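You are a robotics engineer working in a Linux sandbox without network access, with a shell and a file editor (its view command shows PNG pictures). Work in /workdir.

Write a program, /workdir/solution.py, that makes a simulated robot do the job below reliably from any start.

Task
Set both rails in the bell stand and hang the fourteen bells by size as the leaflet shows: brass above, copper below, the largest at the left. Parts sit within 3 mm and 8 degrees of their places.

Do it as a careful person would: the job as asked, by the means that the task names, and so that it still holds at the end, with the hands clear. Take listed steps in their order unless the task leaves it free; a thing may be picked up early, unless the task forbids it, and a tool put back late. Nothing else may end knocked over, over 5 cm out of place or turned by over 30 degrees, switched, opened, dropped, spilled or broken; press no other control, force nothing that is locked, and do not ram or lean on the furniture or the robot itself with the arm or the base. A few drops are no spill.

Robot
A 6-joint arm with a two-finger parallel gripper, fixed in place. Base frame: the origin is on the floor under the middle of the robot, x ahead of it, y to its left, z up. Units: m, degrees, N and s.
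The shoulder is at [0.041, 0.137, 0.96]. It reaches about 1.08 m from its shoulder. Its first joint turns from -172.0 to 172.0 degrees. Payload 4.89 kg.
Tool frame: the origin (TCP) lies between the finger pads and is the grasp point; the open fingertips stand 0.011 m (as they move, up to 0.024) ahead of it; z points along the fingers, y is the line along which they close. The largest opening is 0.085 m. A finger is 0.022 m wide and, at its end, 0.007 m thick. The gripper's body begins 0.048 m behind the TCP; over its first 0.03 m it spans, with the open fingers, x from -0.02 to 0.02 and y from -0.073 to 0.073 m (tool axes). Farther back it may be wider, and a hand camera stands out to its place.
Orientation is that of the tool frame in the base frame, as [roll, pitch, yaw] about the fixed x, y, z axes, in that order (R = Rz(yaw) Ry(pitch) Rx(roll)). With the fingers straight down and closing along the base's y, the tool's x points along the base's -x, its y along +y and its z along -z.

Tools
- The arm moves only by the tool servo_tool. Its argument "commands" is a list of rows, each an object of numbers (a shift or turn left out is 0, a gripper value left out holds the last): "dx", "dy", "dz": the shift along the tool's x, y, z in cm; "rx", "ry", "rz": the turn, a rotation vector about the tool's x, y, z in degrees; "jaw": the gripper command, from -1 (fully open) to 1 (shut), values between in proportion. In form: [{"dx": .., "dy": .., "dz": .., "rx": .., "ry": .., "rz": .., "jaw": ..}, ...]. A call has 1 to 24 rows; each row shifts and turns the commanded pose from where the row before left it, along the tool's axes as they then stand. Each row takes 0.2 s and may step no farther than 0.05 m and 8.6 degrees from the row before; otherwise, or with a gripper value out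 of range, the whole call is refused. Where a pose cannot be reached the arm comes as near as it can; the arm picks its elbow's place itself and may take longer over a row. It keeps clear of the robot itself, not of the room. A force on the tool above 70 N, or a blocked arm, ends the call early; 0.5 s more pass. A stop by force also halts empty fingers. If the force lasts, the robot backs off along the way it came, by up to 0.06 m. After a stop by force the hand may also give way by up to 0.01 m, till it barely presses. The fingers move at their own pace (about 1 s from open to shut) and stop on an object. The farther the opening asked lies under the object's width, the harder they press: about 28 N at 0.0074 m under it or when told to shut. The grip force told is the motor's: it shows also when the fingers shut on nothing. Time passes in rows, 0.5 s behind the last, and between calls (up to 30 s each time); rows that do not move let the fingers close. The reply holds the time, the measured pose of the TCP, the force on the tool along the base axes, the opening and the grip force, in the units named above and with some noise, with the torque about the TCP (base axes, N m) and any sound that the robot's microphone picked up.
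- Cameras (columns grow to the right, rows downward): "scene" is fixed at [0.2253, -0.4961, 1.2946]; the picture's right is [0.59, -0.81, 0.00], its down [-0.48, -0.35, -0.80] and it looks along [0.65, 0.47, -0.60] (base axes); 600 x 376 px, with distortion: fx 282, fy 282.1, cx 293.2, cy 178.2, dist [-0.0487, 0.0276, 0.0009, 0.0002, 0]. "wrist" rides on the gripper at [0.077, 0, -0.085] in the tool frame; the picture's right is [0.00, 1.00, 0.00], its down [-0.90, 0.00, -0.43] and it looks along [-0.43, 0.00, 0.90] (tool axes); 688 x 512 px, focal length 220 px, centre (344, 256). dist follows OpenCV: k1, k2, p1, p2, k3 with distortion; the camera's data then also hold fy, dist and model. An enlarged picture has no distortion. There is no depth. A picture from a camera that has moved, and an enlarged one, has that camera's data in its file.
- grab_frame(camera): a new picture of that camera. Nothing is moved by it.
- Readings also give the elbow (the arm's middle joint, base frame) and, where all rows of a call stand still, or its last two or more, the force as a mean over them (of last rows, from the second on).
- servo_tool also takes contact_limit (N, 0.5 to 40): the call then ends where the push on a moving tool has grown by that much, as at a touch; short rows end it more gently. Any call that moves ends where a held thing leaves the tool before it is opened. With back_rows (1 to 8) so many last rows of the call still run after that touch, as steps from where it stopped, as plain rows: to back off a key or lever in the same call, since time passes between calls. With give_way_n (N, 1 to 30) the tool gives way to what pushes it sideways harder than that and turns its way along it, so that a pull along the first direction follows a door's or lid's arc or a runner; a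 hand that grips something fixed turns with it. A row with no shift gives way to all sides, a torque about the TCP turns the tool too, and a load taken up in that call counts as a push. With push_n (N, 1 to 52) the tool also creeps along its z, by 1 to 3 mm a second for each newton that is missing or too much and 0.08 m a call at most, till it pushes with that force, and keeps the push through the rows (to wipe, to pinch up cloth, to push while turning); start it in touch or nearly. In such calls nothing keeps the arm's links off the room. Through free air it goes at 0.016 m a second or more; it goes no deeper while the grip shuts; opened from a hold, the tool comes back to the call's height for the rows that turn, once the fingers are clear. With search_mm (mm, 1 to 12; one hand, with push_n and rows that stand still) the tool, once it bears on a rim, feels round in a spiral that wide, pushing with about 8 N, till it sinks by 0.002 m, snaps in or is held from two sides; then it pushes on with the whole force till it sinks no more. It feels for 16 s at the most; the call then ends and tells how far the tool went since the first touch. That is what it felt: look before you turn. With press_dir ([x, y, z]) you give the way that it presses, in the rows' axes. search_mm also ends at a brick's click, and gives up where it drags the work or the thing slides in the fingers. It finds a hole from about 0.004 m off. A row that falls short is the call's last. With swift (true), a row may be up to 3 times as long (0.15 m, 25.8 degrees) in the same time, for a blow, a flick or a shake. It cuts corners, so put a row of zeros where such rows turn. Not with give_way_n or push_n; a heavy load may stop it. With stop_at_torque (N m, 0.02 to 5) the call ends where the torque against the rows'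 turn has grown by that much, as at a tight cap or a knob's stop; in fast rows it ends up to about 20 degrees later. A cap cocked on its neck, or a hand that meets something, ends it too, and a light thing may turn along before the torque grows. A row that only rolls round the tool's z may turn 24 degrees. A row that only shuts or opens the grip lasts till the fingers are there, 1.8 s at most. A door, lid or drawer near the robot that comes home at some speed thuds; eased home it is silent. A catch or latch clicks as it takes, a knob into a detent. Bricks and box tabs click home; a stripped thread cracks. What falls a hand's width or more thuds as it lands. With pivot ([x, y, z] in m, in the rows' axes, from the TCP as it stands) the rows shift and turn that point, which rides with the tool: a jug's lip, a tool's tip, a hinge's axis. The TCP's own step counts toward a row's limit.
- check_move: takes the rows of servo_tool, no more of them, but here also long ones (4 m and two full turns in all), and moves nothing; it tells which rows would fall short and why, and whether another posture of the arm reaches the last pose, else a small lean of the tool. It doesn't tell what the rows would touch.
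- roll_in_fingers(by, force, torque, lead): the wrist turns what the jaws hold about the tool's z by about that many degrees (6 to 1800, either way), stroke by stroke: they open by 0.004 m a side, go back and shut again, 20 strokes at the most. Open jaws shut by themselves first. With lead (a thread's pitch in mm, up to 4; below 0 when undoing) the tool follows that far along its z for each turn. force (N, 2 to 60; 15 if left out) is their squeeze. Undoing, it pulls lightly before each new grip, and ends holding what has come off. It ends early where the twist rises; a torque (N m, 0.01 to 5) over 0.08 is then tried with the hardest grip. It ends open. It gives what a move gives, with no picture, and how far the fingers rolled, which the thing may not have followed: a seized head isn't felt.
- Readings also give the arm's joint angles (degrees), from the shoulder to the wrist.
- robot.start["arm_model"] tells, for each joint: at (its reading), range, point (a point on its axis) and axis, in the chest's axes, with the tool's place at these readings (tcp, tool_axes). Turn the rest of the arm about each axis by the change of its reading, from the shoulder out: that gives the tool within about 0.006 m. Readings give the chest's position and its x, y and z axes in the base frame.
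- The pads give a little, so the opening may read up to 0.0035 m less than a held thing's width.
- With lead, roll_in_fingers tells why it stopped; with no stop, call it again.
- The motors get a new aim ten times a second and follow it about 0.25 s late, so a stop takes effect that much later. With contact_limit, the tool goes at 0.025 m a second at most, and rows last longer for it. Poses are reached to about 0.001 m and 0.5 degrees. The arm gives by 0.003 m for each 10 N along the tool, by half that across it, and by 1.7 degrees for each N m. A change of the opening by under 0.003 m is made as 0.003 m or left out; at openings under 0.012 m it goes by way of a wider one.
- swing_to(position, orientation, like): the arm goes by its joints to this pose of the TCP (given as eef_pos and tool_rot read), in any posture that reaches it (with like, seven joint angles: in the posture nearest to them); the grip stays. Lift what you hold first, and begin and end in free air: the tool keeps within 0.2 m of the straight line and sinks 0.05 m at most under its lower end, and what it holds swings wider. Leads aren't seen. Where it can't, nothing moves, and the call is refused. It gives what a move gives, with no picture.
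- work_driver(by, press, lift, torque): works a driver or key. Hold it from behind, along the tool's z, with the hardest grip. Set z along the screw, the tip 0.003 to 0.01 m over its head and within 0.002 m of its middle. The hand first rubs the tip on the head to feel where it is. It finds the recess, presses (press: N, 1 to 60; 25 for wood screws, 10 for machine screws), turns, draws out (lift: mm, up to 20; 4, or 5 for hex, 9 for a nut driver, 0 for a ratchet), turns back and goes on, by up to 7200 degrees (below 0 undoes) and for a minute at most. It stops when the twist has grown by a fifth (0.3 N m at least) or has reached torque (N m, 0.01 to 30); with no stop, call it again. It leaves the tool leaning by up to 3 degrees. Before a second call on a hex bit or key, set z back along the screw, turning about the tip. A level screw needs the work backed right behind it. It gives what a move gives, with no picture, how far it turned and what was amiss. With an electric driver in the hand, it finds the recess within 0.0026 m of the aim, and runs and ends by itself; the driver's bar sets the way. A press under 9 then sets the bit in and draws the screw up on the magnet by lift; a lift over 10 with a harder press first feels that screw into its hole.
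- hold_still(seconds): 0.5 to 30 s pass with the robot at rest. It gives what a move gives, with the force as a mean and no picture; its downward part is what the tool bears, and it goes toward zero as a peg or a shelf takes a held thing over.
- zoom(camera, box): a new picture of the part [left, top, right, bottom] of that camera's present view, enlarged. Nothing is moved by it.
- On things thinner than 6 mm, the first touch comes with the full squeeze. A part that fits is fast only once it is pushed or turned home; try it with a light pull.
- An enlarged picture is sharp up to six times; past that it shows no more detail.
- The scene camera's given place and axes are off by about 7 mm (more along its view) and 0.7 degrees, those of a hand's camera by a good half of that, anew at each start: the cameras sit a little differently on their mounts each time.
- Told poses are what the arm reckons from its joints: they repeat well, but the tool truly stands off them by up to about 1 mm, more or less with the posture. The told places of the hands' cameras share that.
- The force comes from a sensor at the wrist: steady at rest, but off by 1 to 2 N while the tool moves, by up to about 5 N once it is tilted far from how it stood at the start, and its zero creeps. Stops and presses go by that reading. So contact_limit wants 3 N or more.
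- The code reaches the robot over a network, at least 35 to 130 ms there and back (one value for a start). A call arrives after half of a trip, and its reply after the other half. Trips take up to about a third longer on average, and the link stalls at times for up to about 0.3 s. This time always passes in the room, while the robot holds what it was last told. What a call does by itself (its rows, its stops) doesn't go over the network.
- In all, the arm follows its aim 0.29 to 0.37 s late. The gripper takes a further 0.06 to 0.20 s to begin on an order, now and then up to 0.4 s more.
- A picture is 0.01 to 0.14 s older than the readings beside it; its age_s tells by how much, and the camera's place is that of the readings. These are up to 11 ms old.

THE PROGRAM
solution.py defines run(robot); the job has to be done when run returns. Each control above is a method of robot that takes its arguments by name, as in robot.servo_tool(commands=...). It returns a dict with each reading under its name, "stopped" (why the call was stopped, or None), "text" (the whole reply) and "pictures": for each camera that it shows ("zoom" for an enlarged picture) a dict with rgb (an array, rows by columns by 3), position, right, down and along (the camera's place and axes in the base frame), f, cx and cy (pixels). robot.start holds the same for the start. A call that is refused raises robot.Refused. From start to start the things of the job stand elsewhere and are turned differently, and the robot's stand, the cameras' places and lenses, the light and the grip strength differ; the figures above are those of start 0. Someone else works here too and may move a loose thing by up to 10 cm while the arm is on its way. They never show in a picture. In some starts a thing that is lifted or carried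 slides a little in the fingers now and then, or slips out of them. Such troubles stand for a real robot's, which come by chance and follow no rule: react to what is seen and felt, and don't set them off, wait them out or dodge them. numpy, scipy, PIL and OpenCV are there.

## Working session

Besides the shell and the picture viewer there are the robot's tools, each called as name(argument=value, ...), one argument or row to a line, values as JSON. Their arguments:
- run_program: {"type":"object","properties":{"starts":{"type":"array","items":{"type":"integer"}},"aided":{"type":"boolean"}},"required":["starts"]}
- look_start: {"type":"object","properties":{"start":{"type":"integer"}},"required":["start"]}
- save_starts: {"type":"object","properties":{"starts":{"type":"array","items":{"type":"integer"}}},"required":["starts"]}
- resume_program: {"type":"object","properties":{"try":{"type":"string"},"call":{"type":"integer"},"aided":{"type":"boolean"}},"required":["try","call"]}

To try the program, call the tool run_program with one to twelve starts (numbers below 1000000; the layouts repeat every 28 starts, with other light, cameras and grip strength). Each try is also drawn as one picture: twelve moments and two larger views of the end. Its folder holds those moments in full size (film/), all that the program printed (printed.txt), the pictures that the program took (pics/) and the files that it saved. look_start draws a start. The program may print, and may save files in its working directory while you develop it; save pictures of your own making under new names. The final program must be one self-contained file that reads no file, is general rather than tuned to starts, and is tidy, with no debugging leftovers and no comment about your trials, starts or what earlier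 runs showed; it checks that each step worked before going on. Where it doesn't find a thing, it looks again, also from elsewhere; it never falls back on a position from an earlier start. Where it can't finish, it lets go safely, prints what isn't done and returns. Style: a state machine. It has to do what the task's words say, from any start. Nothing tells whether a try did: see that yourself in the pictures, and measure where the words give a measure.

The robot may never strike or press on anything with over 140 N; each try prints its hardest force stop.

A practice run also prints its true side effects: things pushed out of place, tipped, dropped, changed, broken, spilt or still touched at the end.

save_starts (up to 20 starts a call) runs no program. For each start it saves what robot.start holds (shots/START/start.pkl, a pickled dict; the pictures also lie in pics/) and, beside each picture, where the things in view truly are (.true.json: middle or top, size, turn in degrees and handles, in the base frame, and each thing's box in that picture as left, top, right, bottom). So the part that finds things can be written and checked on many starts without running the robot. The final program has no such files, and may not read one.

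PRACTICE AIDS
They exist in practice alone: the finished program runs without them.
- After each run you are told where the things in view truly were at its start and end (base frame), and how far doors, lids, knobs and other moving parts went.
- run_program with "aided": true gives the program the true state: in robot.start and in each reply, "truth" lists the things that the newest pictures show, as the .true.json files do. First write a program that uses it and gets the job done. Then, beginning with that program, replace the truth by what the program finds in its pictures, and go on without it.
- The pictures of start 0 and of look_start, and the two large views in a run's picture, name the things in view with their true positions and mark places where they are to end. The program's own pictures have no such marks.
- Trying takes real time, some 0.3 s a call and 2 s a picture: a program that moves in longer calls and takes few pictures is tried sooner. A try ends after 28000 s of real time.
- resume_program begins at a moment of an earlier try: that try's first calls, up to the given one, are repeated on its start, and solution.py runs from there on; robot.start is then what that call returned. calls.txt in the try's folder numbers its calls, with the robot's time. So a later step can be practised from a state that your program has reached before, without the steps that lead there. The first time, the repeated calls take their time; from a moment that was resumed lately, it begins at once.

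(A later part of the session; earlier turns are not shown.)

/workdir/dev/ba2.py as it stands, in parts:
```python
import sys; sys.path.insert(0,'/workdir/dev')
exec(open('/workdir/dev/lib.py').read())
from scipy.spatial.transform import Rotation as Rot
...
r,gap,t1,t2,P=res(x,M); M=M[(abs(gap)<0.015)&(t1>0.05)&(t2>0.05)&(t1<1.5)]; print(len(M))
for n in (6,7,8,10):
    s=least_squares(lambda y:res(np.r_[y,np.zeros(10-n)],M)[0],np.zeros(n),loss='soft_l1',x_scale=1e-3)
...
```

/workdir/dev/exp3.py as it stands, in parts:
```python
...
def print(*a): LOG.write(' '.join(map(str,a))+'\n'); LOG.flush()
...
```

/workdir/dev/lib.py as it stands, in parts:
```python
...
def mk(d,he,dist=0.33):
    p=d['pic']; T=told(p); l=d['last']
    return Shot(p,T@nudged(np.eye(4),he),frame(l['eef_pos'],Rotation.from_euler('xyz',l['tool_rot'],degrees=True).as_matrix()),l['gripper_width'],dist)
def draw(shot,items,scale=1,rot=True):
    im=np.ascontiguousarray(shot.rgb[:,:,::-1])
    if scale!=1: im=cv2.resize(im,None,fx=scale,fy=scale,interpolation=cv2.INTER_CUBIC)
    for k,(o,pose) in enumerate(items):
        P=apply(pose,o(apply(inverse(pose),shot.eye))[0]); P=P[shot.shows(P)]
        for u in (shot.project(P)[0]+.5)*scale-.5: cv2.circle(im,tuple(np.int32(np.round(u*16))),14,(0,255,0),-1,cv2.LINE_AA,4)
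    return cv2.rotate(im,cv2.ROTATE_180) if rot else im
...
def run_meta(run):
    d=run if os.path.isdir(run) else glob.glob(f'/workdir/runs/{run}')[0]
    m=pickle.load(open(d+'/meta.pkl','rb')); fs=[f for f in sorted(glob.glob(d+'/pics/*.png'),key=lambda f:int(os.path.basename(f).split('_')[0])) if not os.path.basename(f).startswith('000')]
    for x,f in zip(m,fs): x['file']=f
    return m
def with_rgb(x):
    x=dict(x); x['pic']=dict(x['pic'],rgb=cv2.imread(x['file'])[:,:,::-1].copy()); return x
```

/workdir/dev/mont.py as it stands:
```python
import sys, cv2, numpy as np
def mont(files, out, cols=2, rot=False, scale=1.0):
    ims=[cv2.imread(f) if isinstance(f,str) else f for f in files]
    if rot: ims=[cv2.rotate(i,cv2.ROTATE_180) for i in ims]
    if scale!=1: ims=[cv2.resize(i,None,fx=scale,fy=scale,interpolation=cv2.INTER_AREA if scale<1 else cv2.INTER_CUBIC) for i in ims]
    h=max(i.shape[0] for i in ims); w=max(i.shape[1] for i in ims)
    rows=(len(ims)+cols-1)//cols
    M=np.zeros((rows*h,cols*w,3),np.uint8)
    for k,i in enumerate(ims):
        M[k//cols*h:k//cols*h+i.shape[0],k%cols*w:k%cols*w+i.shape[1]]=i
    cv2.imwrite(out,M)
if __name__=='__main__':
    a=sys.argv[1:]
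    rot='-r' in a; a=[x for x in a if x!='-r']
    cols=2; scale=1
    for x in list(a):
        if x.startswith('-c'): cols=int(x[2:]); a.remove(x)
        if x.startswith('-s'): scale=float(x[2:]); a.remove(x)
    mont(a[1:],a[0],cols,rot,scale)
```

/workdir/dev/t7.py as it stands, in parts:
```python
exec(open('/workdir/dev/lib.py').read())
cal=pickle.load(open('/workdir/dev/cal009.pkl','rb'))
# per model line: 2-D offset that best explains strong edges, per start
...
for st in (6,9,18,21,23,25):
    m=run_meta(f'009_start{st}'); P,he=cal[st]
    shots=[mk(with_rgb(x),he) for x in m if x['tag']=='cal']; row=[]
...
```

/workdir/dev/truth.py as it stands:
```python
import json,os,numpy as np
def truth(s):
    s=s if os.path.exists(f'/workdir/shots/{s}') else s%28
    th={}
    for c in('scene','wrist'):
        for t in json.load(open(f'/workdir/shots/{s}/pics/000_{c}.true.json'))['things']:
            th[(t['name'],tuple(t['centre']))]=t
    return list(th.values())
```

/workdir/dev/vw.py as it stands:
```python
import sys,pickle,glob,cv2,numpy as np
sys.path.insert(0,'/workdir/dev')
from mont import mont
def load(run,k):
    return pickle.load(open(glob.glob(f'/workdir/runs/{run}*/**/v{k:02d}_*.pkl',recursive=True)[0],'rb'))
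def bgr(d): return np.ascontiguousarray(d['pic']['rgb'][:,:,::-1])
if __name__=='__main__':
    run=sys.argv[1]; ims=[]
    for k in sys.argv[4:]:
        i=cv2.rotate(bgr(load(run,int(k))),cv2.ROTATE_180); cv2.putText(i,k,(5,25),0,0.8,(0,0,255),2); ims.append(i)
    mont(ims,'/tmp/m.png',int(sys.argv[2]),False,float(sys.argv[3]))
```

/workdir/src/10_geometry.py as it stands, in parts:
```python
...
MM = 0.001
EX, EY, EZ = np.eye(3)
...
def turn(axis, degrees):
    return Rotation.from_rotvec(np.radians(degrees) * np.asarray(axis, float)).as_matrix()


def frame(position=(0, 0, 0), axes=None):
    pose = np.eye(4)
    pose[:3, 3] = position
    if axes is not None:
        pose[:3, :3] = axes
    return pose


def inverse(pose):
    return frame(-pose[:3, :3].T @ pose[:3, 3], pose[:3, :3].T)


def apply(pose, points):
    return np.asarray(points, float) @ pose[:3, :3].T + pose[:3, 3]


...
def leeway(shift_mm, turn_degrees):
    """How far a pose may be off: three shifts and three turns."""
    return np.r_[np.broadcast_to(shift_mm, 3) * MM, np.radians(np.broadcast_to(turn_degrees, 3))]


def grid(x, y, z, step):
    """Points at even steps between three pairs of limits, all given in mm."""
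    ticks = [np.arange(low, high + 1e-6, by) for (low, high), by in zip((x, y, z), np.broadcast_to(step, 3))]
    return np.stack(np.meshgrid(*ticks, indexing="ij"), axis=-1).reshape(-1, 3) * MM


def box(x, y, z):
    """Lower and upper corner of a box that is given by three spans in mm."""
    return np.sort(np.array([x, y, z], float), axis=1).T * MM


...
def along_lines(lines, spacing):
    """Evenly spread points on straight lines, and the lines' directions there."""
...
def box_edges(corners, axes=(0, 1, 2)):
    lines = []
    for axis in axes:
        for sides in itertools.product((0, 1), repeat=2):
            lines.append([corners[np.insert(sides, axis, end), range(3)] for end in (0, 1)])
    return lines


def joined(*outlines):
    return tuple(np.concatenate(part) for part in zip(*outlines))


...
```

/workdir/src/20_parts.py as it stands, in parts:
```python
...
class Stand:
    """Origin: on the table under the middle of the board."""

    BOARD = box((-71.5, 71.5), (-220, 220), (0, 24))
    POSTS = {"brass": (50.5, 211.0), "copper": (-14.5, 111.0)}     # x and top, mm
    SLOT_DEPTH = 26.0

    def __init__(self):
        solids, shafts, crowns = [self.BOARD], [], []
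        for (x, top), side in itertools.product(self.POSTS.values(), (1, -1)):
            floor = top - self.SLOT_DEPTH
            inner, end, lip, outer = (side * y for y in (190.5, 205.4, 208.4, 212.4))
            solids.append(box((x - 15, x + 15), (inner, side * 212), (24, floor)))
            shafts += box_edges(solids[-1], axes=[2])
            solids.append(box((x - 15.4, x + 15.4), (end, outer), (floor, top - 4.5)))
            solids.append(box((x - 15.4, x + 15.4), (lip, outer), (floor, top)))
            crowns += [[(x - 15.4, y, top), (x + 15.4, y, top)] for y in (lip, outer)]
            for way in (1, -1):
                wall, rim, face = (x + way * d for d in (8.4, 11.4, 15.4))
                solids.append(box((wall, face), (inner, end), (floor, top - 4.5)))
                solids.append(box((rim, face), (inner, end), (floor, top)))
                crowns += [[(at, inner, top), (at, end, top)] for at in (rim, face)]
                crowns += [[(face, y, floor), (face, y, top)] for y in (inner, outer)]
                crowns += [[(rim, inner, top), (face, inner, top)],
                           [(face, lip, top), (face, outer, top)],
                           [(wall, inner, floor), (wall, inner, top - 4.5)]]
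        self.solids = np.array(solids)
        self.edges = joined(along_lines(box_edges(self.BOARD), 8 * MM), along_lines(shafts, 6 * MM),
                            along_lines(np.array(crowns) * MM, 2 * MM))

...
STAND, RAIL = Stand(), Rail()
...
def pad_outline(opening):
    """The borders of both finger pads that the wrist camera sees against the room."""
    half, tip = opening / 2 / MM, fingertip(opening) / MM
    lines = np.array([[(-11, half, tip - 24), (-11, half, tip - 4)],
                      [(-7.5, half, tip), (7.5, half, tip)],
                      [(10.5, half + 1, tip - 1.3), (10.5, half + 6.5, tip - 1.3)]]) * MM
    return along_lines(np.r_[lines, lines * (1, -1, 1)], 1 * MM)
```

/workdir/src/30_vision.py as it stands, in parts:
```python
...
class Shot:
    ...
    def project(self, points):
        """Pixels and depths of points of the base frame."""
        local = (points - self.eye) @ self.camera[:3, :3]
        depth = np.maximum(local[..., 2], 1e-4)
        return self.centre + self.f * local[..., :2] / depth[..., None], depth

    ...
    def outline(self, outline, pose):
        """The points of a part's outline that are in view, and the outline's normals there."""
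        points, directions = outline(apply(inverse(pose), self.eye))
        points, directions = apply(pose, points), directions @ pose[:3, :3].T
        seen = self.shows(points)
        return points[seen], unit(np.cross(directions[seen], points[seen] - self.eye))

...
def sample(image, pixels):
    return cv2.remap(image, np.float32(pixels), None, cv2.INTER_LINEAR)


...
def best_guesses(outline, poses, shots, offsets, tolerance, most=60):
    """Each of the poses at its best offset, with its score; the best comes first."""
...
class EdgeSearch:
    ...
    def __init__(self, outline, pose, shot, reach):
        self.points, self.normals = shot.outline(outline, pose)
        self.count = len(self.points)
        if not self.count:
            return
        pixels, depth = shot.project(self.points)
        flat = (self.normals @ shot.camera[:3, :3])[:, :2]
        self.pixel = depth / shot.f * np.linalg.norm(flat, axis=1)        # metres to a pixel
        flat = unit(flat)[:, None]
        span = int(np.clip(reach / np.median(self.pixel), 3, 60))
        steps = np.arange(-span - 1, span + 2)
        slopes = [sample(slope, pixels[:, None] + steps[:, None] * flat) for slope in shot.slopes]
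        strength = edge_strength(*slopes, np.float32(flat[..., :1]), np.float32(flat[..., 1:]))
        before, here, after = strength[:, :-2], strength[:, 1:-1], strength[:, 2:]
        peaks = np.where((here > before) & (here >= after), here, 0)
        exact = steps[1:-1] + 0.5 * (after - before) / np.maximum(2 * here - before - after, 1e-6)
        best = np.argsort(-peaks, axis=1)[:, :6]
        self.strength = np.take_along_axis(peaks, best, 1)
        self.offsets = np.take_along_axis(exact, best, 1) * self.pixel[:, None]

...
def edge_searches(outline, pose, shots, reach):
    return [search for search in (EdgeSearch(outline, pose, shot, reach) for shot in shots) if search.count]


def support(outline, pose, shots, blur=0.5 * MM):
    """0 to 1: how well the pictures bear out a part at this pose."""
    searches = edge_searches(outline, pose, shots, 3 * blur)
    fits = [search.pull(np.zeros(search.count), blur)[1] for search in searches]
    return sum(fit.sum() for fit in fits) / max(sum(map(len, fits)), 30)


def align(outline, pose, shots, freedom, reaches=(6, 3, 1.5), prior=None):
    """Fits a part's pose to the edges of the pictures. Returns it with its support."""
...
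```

```bash
cd /workdir; sed -i 's/for n in (6,7,8,10)/for n in (6,)/' dev/ba2.py; echo "pickle.dump(x[:6],open('/workdir/dev/he_'+sys.argv[1]+'.pkl','wb'))" >> dev/ba2.py; for s in 6 9 18 21 23 25; do python dev/ba2.py 009_start$s | tail -1; done
cat > dev/t8.py <<'EOF'
exec(open('/workdir/dev/lib.py').read())
cal=pickle.load(open('/workdir/dev/cal009.pkl','rb'))
par=dict(hx=70.5,hy=217,zb=1,zt=23,ins=0.5,x1=50.5,x2=-14.5,t1=211,t2=111,inner=190.5,outer=212.4,lip=208.4,face=15.4,rim=11.4,wall=8.4,dep=26,sh=15,so=212)
class St(Stand):
    def __init__(self,hx,hy,zb,zt,ins,x1,x2,t1,t2,inner,outer,lip,face,rim,wall,dep,sh,so):
        B=box((-hx,hx),(-hy,hy),(zb,zt)); solids,shafts,crowns=[B],[],[]; I,O,Lp,F,R,W=inner,outer,lip,face,rim,wall
        for (x,top),side in itertools.product([(x1,t1),(x2,t2)],(1,-1)):
            floor=top-dep; inner,end,lip,outer=(side*y for y in (I,Lp-3,Lp,O))
            solids.append(box((x-sh,x+sh),(inner,side*so),(zt,floor))); shafts+=box_edges(solids[-1],axes=[2])
            solids.append(box((x-F,x+F),(end,outer),(floor,top-4.5))); solids.append(box((x-F,x+F),(lip,outer),(floor,top)))
            crowns+=[[(x-F,y,top),(x+F,y,top)] for y in (lip,outer)]+[[(x-W,inner,floor),(x+W,inner,floor)]]
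            for way in (1,-1):
                wall,rim,face=(x+way*d for d in (W,R,F))
                solids.append(box((wall,face),(inner,end),(floor,top-4.5))); solids.append(box((rim,face),(inner,end),(floor,top)))
                crowns+=[[(at,inner,top),(at,end,top)] for at in (rim,face)]+[[(face,y,floor),(face,y,top)] for y in (inner,outer)]
                crowns+=[[(rim,inner,top),(face,inner,top)],[(face,lip,top),(face,outer,top)],[(wall,inner,floor),(wall,inner,top-4.5)]]
        self.solids=np.array(solids)
        self.edges=joined(along_lines(box_edges(B),8*MM),along_lines(shafts,6*MM),*[along_lines(np.array([c])*MM,np.linalg.norm(np.subtract(*c))*MM/5) for c in crowns])
D=[]
for st in (6,18,21,23,25):
    m=run_meta(f'009_start{st}'); he=pickle.load(open(f'/workdir/dev/he_009_start{st}.pkl','rb')); P=cal[st][0]; P[2,3]=0.74
    D.append([P,[mk(with_rgb(x),he) for x in m if x['tag'] in('cal','brass','copper','rails')]])
HE=np.array([-0.76,-1.8,0.91,6.54,3.27,-6.27])*1e-3; P=frame([0.735,0.04,0.74])
sh=[mk(load('005',k),HE) for k in range(0,50)]; sh=[s for s in sh if len(s.outline(STAND.outline,P)[0])>60]; print(len(sh)); D.append([P,sh])
def score(par,blur):
    S=St(**par); tot=n=0
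    for P,sh in D:
        for e in edge_searches(S.outline,P,sh,3*blur):
            tot+=(e.strength**3*np.exp(-0.5*np.minimum((e.offsets/blur)**2,50))).max(1).sum(); n+=e.count
    return tot/n
for rnd,(blur,step) in enumerate(((1.5,1),(1,0.5),(0.7,0.4),(0.7,0.3))):
    S=St(**par)
    for d in D: d[0]=align(S.outline,d[0],d[1],leeway((5,5,0.01),(0.001,0.001,1)),(4,3,2))[0]
    for k in par:
        if k=='ins': continue
        ds=np.arange(-2,3)*step; v=np.array([score({**par,k:par[k]+d},blur*MM) for d in ds]); c=np.polyfit(ds,v,2)
        par[k]=round(float(par[k]+(np.clip(-c[1]/2/c[0],ds[0],ds[-1]) if c[0]<0 else ds[v.argmax()])),2)
    print(par,score(par,0.7*MM),flush=True)
print([d[0][:3,3].round(4) for d in D])
EOF
time python dev/t8.py
```

```text
[-1.55 -4.29  0.65  0.22  2.68 -0.18  0.    0.    0.    0.  ] 0.891 0.761 [0.19 0.23 0.18 0.62 0.43 0.23]
[-2.41  1.76  0.69  5.98 -9.37 -0.47  0.    0.    0.    0.  ] 1.829 1.486 [0.27 0.32 0.23 0.81 0.63 0.35]
[-0.1  -2.12 -5.11  6.08 -5.62  3.27  0.    0.    0.    0.  ] 0.823 0.818 [0.21 0.31 0.22 0.76 0.5  0.31]
[ 4.91  0.65  1.47 -4.96 -4.68 -2.19  0.    0.    0.    0.  ] 0.842 0.727 [0.2  0.27 0.19 0.6  0.42 0.22]
[-2.68  0.71 -5.13 -8.37 -0.86 -0.68  0.    0.    0.    0.  ] 0.981 0.777 [0.19 0.26 0.17 0.69 0.42 0.22]
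[-3.26 -1.94 -0.89 -1.86  1.45  7.35  0.    0.    0.    0.  ] 1.256 0.99 [0.25 0.3  0.2  0.71 0.58 0.28]
34
{'hx': 70.34, 'hy': 219.0, 'zb': 1.57, 'zt': 21.0, 'ins': 0.5, 'x1': 50.33, 'x2': -14.53, 't1': 211.36, 't2': 111.16, 'inner': 191.45, 'outer': 212.21, 'lip': 208.23, 'face': 15.31, 'rim': 11.45, 'wall': 8.25, 'dep': 25.8, 'sh': 14.76, 'so': 212.21} 0.4467449993359927
{'hx': 70.62, 'hy': 218.9, 'zb': 1.84, 'zt': 20.0, 'ins': 0.5, 'x1': 50.45, 'x2': -14.54, 't1': 211.08, 't2': 111.04, 'inner': 191.39, 'outer': 212.49, 'lip': 208.68, 'face': 15.34, 'rim': 11.31, 'wall': 8.26, 'dep': 26.8, 'sh': 14.71, 'so': 212.28} 0.47314521472320054
{'hx': 70.77, 'hy': 219.02, 'zb': 2.02, 'zt': 19.93, 'ins': 0.5, 'x1': 50.44, 'x2': -14.56, 't1': 211.17, 't2': 111.11, 'inner': 191.39, 'outer': 212.53, 'lip': 208.64, 'face': 15.36, 'rim': 11.24, 'wall': 8.26, 'dep': 26.49, 'sh': 14.69, 'so': 212.3} 0.4760634537071714
{'hx': 70.84, 'hy': 219.08, 'zb': 2.09, 'zt': 19.85, 'ins': 0.5, 'x1': 50.4, 'x2': -14.61, 't1': 211.17, 't2': 111.09, 'inner': 191.36, 'outer': 212.55, 'lip': 208.64, 'face': 15.35, 'rim': 11.24, 'wall': 8.27, 'dep': 26.8, 'sh': 14.66, 'so': 212.32} 0.47751320457956103
[array([0.8846, 0.0391, 0.74  ]), array([ 0.8855, -0.0553,  0.74  ]), array([ 0.7853, -0.0598,  0.74  ]), array([0.8854, 0.0823, 0.74  ]), array([0.9342, 0.0408, 0.74  ]), array([0.735 , 0.0398, 0.74  ])]
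real	2m15.463s
user	2m14.332s
sys	0m1.279s
```

```bash
cd /workdir; python - <<'EOF'
p='/workdir/src/20_parts.py'; s=open(p).read()
s=s.replace("BOARD = box((-71.5, 71.5), (-220, 220), (0, 24))","BOARD = box((-71, 71), (-219.1, 219.1), (2, 20))")
s=s.replace('{"brass": (50.5, 211.0), "copper": (-14.5, 111.0)}','{"brass": (50.4, 211.2), "copper": (-14.6, 111.2)}').replace("SLOT_DEPTH = 26.0","SLOT_DEPTH = 26.2")
s=s.replace("(190.5, 205.4, 208.4, 212.4)","(191.3, 205.4, 208.5, 212.4)").replace("box((x - 15, x + 15), (inner, side * 212), (24, floor))","box((x - 14.8, x + 14.8), (inner, outer), (20, floor))")
open(p,'w').write(s)
p='/workdir/src/30_vision.py'; s=open(p).read()
s=s.replace("exact = steps[1:-1] + 0.5 * (after - before) / np.maximum(2 * here - before - after, 1e-6)","exact = steps[1:-1] + 0.5 * np.clip((after - before) / np.maximum(2 * here - before - after, 1e-6), -1, 1)")
open(p,'w').write(s)
EOF
python dev/t5.py
```

```text
6 False [-0.4 -0.8  0.4  0.2 -0.3  0.1] [-1.7 -4.3  0.6  0.3  3.5 -0.4] 0.65 0.89
       [0.42, -0.71, 0.76, -0.45, -0.45, -0.56] 0.0853
6 True [-0.4 -0.8  0.5 -0.  -0.3 -0.3] [-0.8 -4.3  0.5 -0.1  1.2 -0.4] 0.64 0.88
       [-0.25, -0.12, 0.12, 0.13, -0.42, -0.59] 0.0853
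9 False [ 0.4 -0.7 -0.2 -0.4 -0.5 -3.1] [-2.8  1.7  1.1  8.2 -6.2  2. ] 0.58 0.81
       [1.28, -1.63, -0.75, -0.3, 0.51, 1.04] 0.0853
9 True [ 0.4 -0.7 -0.1 -0.7 -0.1  0.9] [-2.3  2.3  0.8  9.3 -6.1 -1.3] 0.57 0.82
       [0.78, -0.78, 1.59, 0.11, 0.15, 0.36] 0.0853
18 False [ 0.4  1.5  0.1  0.6 -0.6  9. ] [-0.2 -2.8 -4.7  5.  -5.7  1.7] 0.69 0.79
       [-0.67, 0.61, -0.28, 0.98, -0.41, -0.41] 0.0852
18 True [ 0.3  1.5  0.3  0.9 -0.8  9.8] [-1.  -2.9 -5.   4.4 -3.6  1.5] 0.68 0.82
       [-0.16, 0.06, 0.13, 0.36, -0.47, -0.47] 0.0852
21 False [ 0.3 -0.  -0.2  0.4 -0.1  0.9] [ 4.6  0.2  1.6 -6.1 -4.4 -2.8] 0.64 0.82
       [0.0, 0.25, -0.1, 0.13, -1.18, -1.28] 0.0853
21 True [ 0.3 -0.  -0.3  0.4 -0.3  1.1] [ 4.5 -0.1  1.6 -6.9 -4.1 -3. ] 0.64 0.85
       [-0.02, 0.07, 0.04, 0.12, -0.89, -1.0] 0.0853
23 False [ 0.4 -0.5  0.1 -0.2 -0.3 -3.9] [-3.1  0.8 -5.2 -7.8  0.3  0.9] 0.62 0.83
       [0.15, -0.18, 0.11, -0.16, -1.22, -1.05] 0.0851
23 True [ 0.4 -0.5 -0.1 -0.3 -0.3 -4. ] [-2.7  0.6 -5.1 -8.  -0.4  0.8] 0.62 0.83
       [-0.15, -0.02, -0.02, 0.16, -0.93, -0.78] 0.0851
25 False [-1.2  1.  -0.  -0.4 -0.1  1.9] [-3.6 -2.  -1.1 -0.2  3.   7.8] 0.69 0.81
       [-0.43, -0.71, 0.22, -0.06, 0.23, 0.31] 0.0851
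25 True [-1.2  1.  -0.  -0.3  0.1  1.7] [-3.6 -1.7 -1.   0.5  3.1  7.9] 0.68 0.82
       [-0.29, -0.69, 0.27, -0.11, 0.1, 0.15] 0.0851
```

```bash
cd /workdir; sed -i 's/\[(10.5, half + 1, tip - 1.3), (10.5, half + 6.5, tip - 1.3)\]/[(10.2, half + 1, tip - 1.6), (10.2, half + 6.5, tip - 1.6)]/' src/20_parts.py; cat > dev/t9.py <<'EOF'
exec(open('/workdir/dev/lib.py').read())
cal=pickle.load(open('/workdir/dev/cal009.pkl','rb')); ims=[]
for st in (6,9,23,25):
    m=run_meta(f'009_start{st}'); P,he=cal[st]; row=[]
    for i,(y0,y1) in ((9,(480,240)),(6,(240,-240)),(19,(-240,-480))):
        sh=mk(with_rgb(m[i]),he); Y,X=np.meshgrid(np.arange(y0,y1,-1),np.arange(100,-300,-1)); pts=apply(P,np.dstack([X,Y,0*X+12])*MM)
        row.append(sample(sh.rgb[:,:,::-1].copy(),sh.project(pts)[0]))
    im=np.hstack(row); im[::50,::5]=255; im[::5,30::50]=255; ims.append(im)
mont(ims,'/tmp/a.png',2)
EOF
python dev/t9.py
```

```text
(no output)
```

View /tmp/a.png

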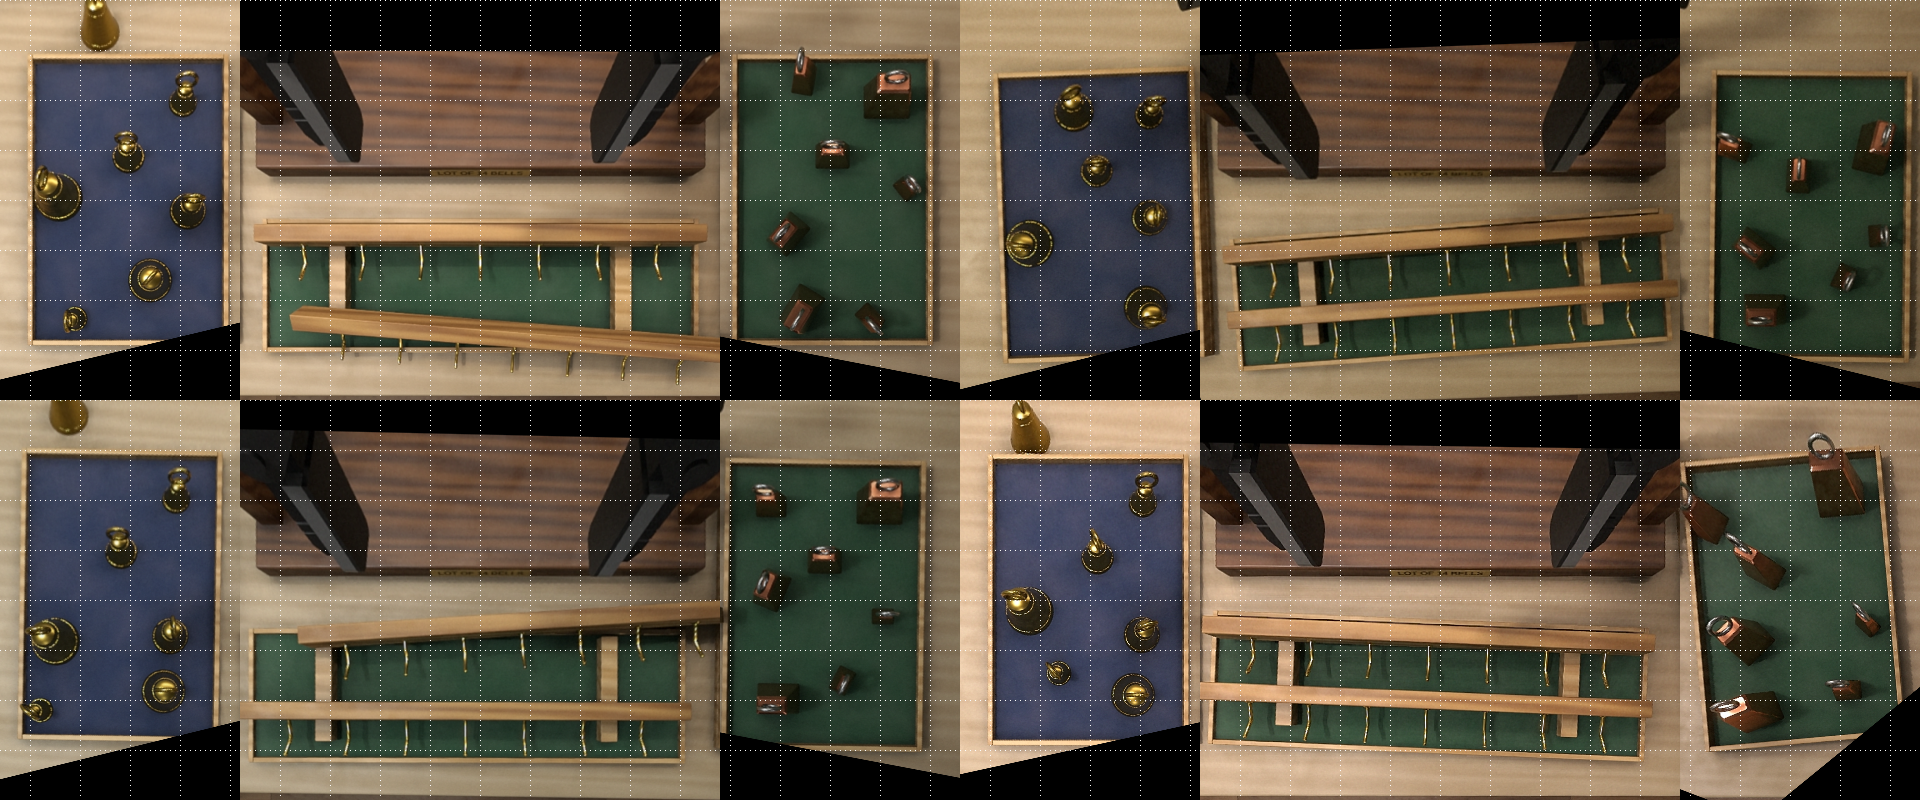

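```bash
cd /workdir; cat > dev/t10.py <<'EOF'
exec(open('/workdir/dev/lib.py').read())
cal=pickle.load(open('/workdir/dev/cal009.pkl','rb'))
class Tr:
    def __init__(s,hx,hy,t,h,f,by=0,bw=0,b0=0,b1=0,bh=0):
        B=[box((-hx,hx),(-hy,hy),(0,f))]+[box((k*hx,k*(hx-t)),(-hy,hy),(0,h)) for k in(1,-1)]+[box((-hx,hx),(k*hy,k*(hy-t)),(0,h)) for k in(1,-1)]
        L=box_edges(box((-hx,hx),(-hy,hy),(0,h)),(0,1))+box_edges(box((t-hx,hx-t),(t-hy,hy-t),(f,h)),(0,1))
        if by:
            for k in(1,-1): B.append(box((b0,b1),(k*by-bw,k*by+bw),(f,bh))); L+=box_edges(B[-1],(0,1))
        s.solids=np.array(B); s.edges=joined(*[along_lines(np.array([c]),np.linalg.norm(np.subtract(*c))/16) for c in L])
    outline=Stand.outline
for name,par,places in (('bell',dict(hx=142,hy=98,t=4,h=18,f=6),(('brass',(-0.1,0.355)),('copper',(-0.1,-0.355)))),('rail',dict(hx=66,hy=214,t=4,h=14,f=6,by=140,bw=8,b0=-45,b1=60,bh=18),(('rails',(-0.19,0)),))):
    D=[]
    for st in (6,18,21,23,25):
        m=run_meta(f'009_start{st}'); S,he=cal[st]
        for tag,xy in places:
            sh=[mk(with_rgb(x),he) for x in m if x['tag']==tag or (tag=='rails' and x['tag']=='cal')]
            g=best_guesses(Tr(**par).outline,[S@frame([*xy,0],turn(EZ,a)) for a in range(-9,10)],sh,grid((-30,30),(-30,30),(0,0),2),0.003,150)
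            D.append([g[0][1],sh,S])
    def score(par,blur):
        S=Tr(**par); tot=n=0
        for P,sh,_ in D:
            for e in edge_searches(S.outline,P,sh,3*blur):
                tot+=(e.strength**3*np.exp(-0.5*np.minimum((e.offsets/blur)**2,50))).max(1).sum(); n+=e.count
        return tot/n
    for rnd,(blur,step) in enumerate(((1.5,2),(1.2,1),(0.8,0.5),(0.7,0.4))):
        S=Tr(**par)
        for d in D: d[0]=align(S.outline,d[0],d[1],leeway((5,5,0.01),(0.001,0.001,1)),(4,3,2))[0]
        for k in par:
            ds=np.arange(-3,4)*step; v=np.array([score({**par,k:par[k]+d},blur*MM) if par[k]+d>2 or k=='b0' else 0 for d in ds]); par[k]=round(float(par[k]+ds[v.argmax()]),2)
        print(par,score(par,0.7*MM),flush=True)
    print([((inverse(d[2])@d[0])[:2,3].round(3),round(support(Tr(**par).outline,d[0],d[1]),2)) for d in D])
EOF
time python dev/t10.py
```

```text
{'hx': 142.0, 'hy': 98.0, 't': 4.0, 'h': 12.0, 'f': 12.0} 0.33943649851399565
{'hx': 142.0, 'hy': 97.0, 't': 4.0, 'h': 13.0, 'f': 12.0} 0.40255309920432664
{'hx': 142.0, 'hy': 97.0, 't': 4.0, 'h': 13.5, 'f': 12.5} 0.4405045918183068
{'hx': 142.0, 'hy': 97.0, 't': 4.4, 'h': 13.5, 'f': 13.3} 0.44649942175399104
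[(array([-0.102,  0.35 ]), np.float64(0.57)), (array([-0.102, -0.354]), np.float64(0.5)), (array([-0.07 ,  0.357]), np.float64(0.54)), (array([-0.133, -0.353]), np.float64(0.52)), (array([-0.101,  0.352]), np.float64(0.55)), (array([-0.106, -0.355]), np.float64(0.53)), (array([-0.097,  0.358]), np.float64(0.59)), (array([-0.107, -0.345]), np.float64(0.48)), (array([-0.102,  0.35 ]), np.float64(0.57)), (array([-0.1  , -0.355]), np.float64(0.54))]
{'hx': 66.0, 'hy': 212.0, 't': 4.0, 'h': 14.0, 'f': 12.0, 'by': 140.0, 'bw': 8.0, 'b0': -45.0, 'b1': 58.0, 'bh': 18.0} 0.2815999300236368
{'hx': 66.0, 'hy': 215.0, 't': 4.0, 'h': 11.0, 'f': 15.0, 'by': 140.0, 'bw': 8.0, 'b0': -45.0, 'b1': 58.0, 'bh': 18.0} 0.3384987475346141
{'hx': 66.5, 'hy': 213.5, 't': 4.5, 'h': 9.5, 'f': 16.5, 'by': 140.0, 'bw': 8.0, 'b0': -45.5, 'b1': 58.0, 'bh': 18.0} 0.37282762758121696
{'hx': 66.9, 'hy': 212.3, 't': 4.9, 'h': 8.3, 'f': 17.3, 'by': 140.0, 'bw': 8.0, 'b0': -45.5, 'b1': 58.0, 'bh': 18.0} 0.39928923317656495
[(array([-0.184,  0.   ]), np.float64(0.46)), (array([-0.199,  0.004]), np.float64(0.47)), (array([-0.185,  0.011]), np.float64(0.53)), (array([-0.195,  0.014]), np.float64(0.52)), (array([-0.185,  0.012]), np.float64(0.53))]
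real	0m24.476s
user	0m24.152s
sys	0m0.520s
```

```bash
cd /workdir; python - <<'EOF'
s=open('dev/t10.py').read()
s=s.replace("        if by:\n","        L=[l for l in L if l[0][2]>h*MM-1e-6]\n        if by:\n").replace("L+=box_edges(B[-1],(0,1))","L+=[l for l in box_edges(B[-1],(0,1)) if l[0][2]>0.007]").replace("        for k in par:\n","        for k in par:\n            if k=='f': continue\n")
s+="""    a=draw(D[0][1][-1],[(Tr(**par).outline,D[0][0])],2.5); cv2.imwrite(f'/tmp/{name}.png',a[200:1000,250:1200])
mont(['/tmp/bell.png','/tmp/rail.png'],'/tmp/a.png')
"""
open('dev/t10.py','w').write(s)
EOF
python dev/t10.py
```

```text
{'hx': 142.0, 'hy': 98.0, 't': 4.0, 'h': 12.0, 'f': 6} 0.32752947939067845
{'hx': 143.0, 'hy': 97.0, 't': 5.0, 'h': 13.0, 'f': 6} 0.4240595474424089
{'hx': 142.5, 'hy': 97.5, 't': 5.0, 'h': 13.0, 'f': 6} 0.48673636374043106
{'hx': 142.5, 'hy': 97.5, 't': 5.0, 'h': 13.4, 'f': 6} 0.5245532318705695
[(array([-0.102,  0.35 ]), np.float64(0.69)), (array([-0.102, -0.354]), np.float64(0.65)), (array([-0.071,  0.353]), np.float64(0.68)), (array([-0.133, -0.353]), np.float64(0.65)), (array([-0.102,  0.352]), np.float64(0.65)), (array([-0.106, -0.355]), np.float64(0.64)), (array([-0.097,  0.358]), np.float64(0.68)), (array([-0.107, -0.346]), np.float64(0.65)), (array([-0.102,  0.35 ]), np.float64(0.69)), (array([-0.1  , -0.355]), np.float64(0.69))]
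{'hx': 66.0, 'hy': 212.0, 't': 4.0, 'h': 14.0, 'f': 6, 'by': 140.0, 'bw': 8.0, 'b0': -45.0, 'b1': 60.0, 'bh': 18.0} 0.30359168249113205
{'hx': 66.0, 'hy': 213.0, 't': 3.0, 'h': 13.0, 'f': 6, 'by': 140.0, 'bw': 8.0, 'b0': -45.0, 'b1': 59.0, 'bh': 18.0} 0.3214328602889713
{'hx': 65.5, 'hy': 213.0, 't': 3.0, 'h': 12.5, 'f': 6, 'by': 140.0, 'bw': 8.0, 'b0': -45.0, 'b1': 59.0, 'bh': 18.0} 0.3521902068343014
{'hx': 65.5, 'hy': 213.4, 't': 3.0, 'h': 11.3, 'f': 6, 'by': 140.0, 'bw': 8.0, 'b0': -45.0, 'b1': 59.0, 'bh': 17.6} 0.3575738091060876
[(array([-0.185,  0.   ]), np.float64(0.43)), (array([-0.2  ,  0.004]), np.float64(0.43)), (array([-0.185,  0.011]), np.float64(0.45)), (array([-0.196,  0.014]), np.float64(0.46)), (array([-0.185,  0.012]), np.float64(0.47))]
```

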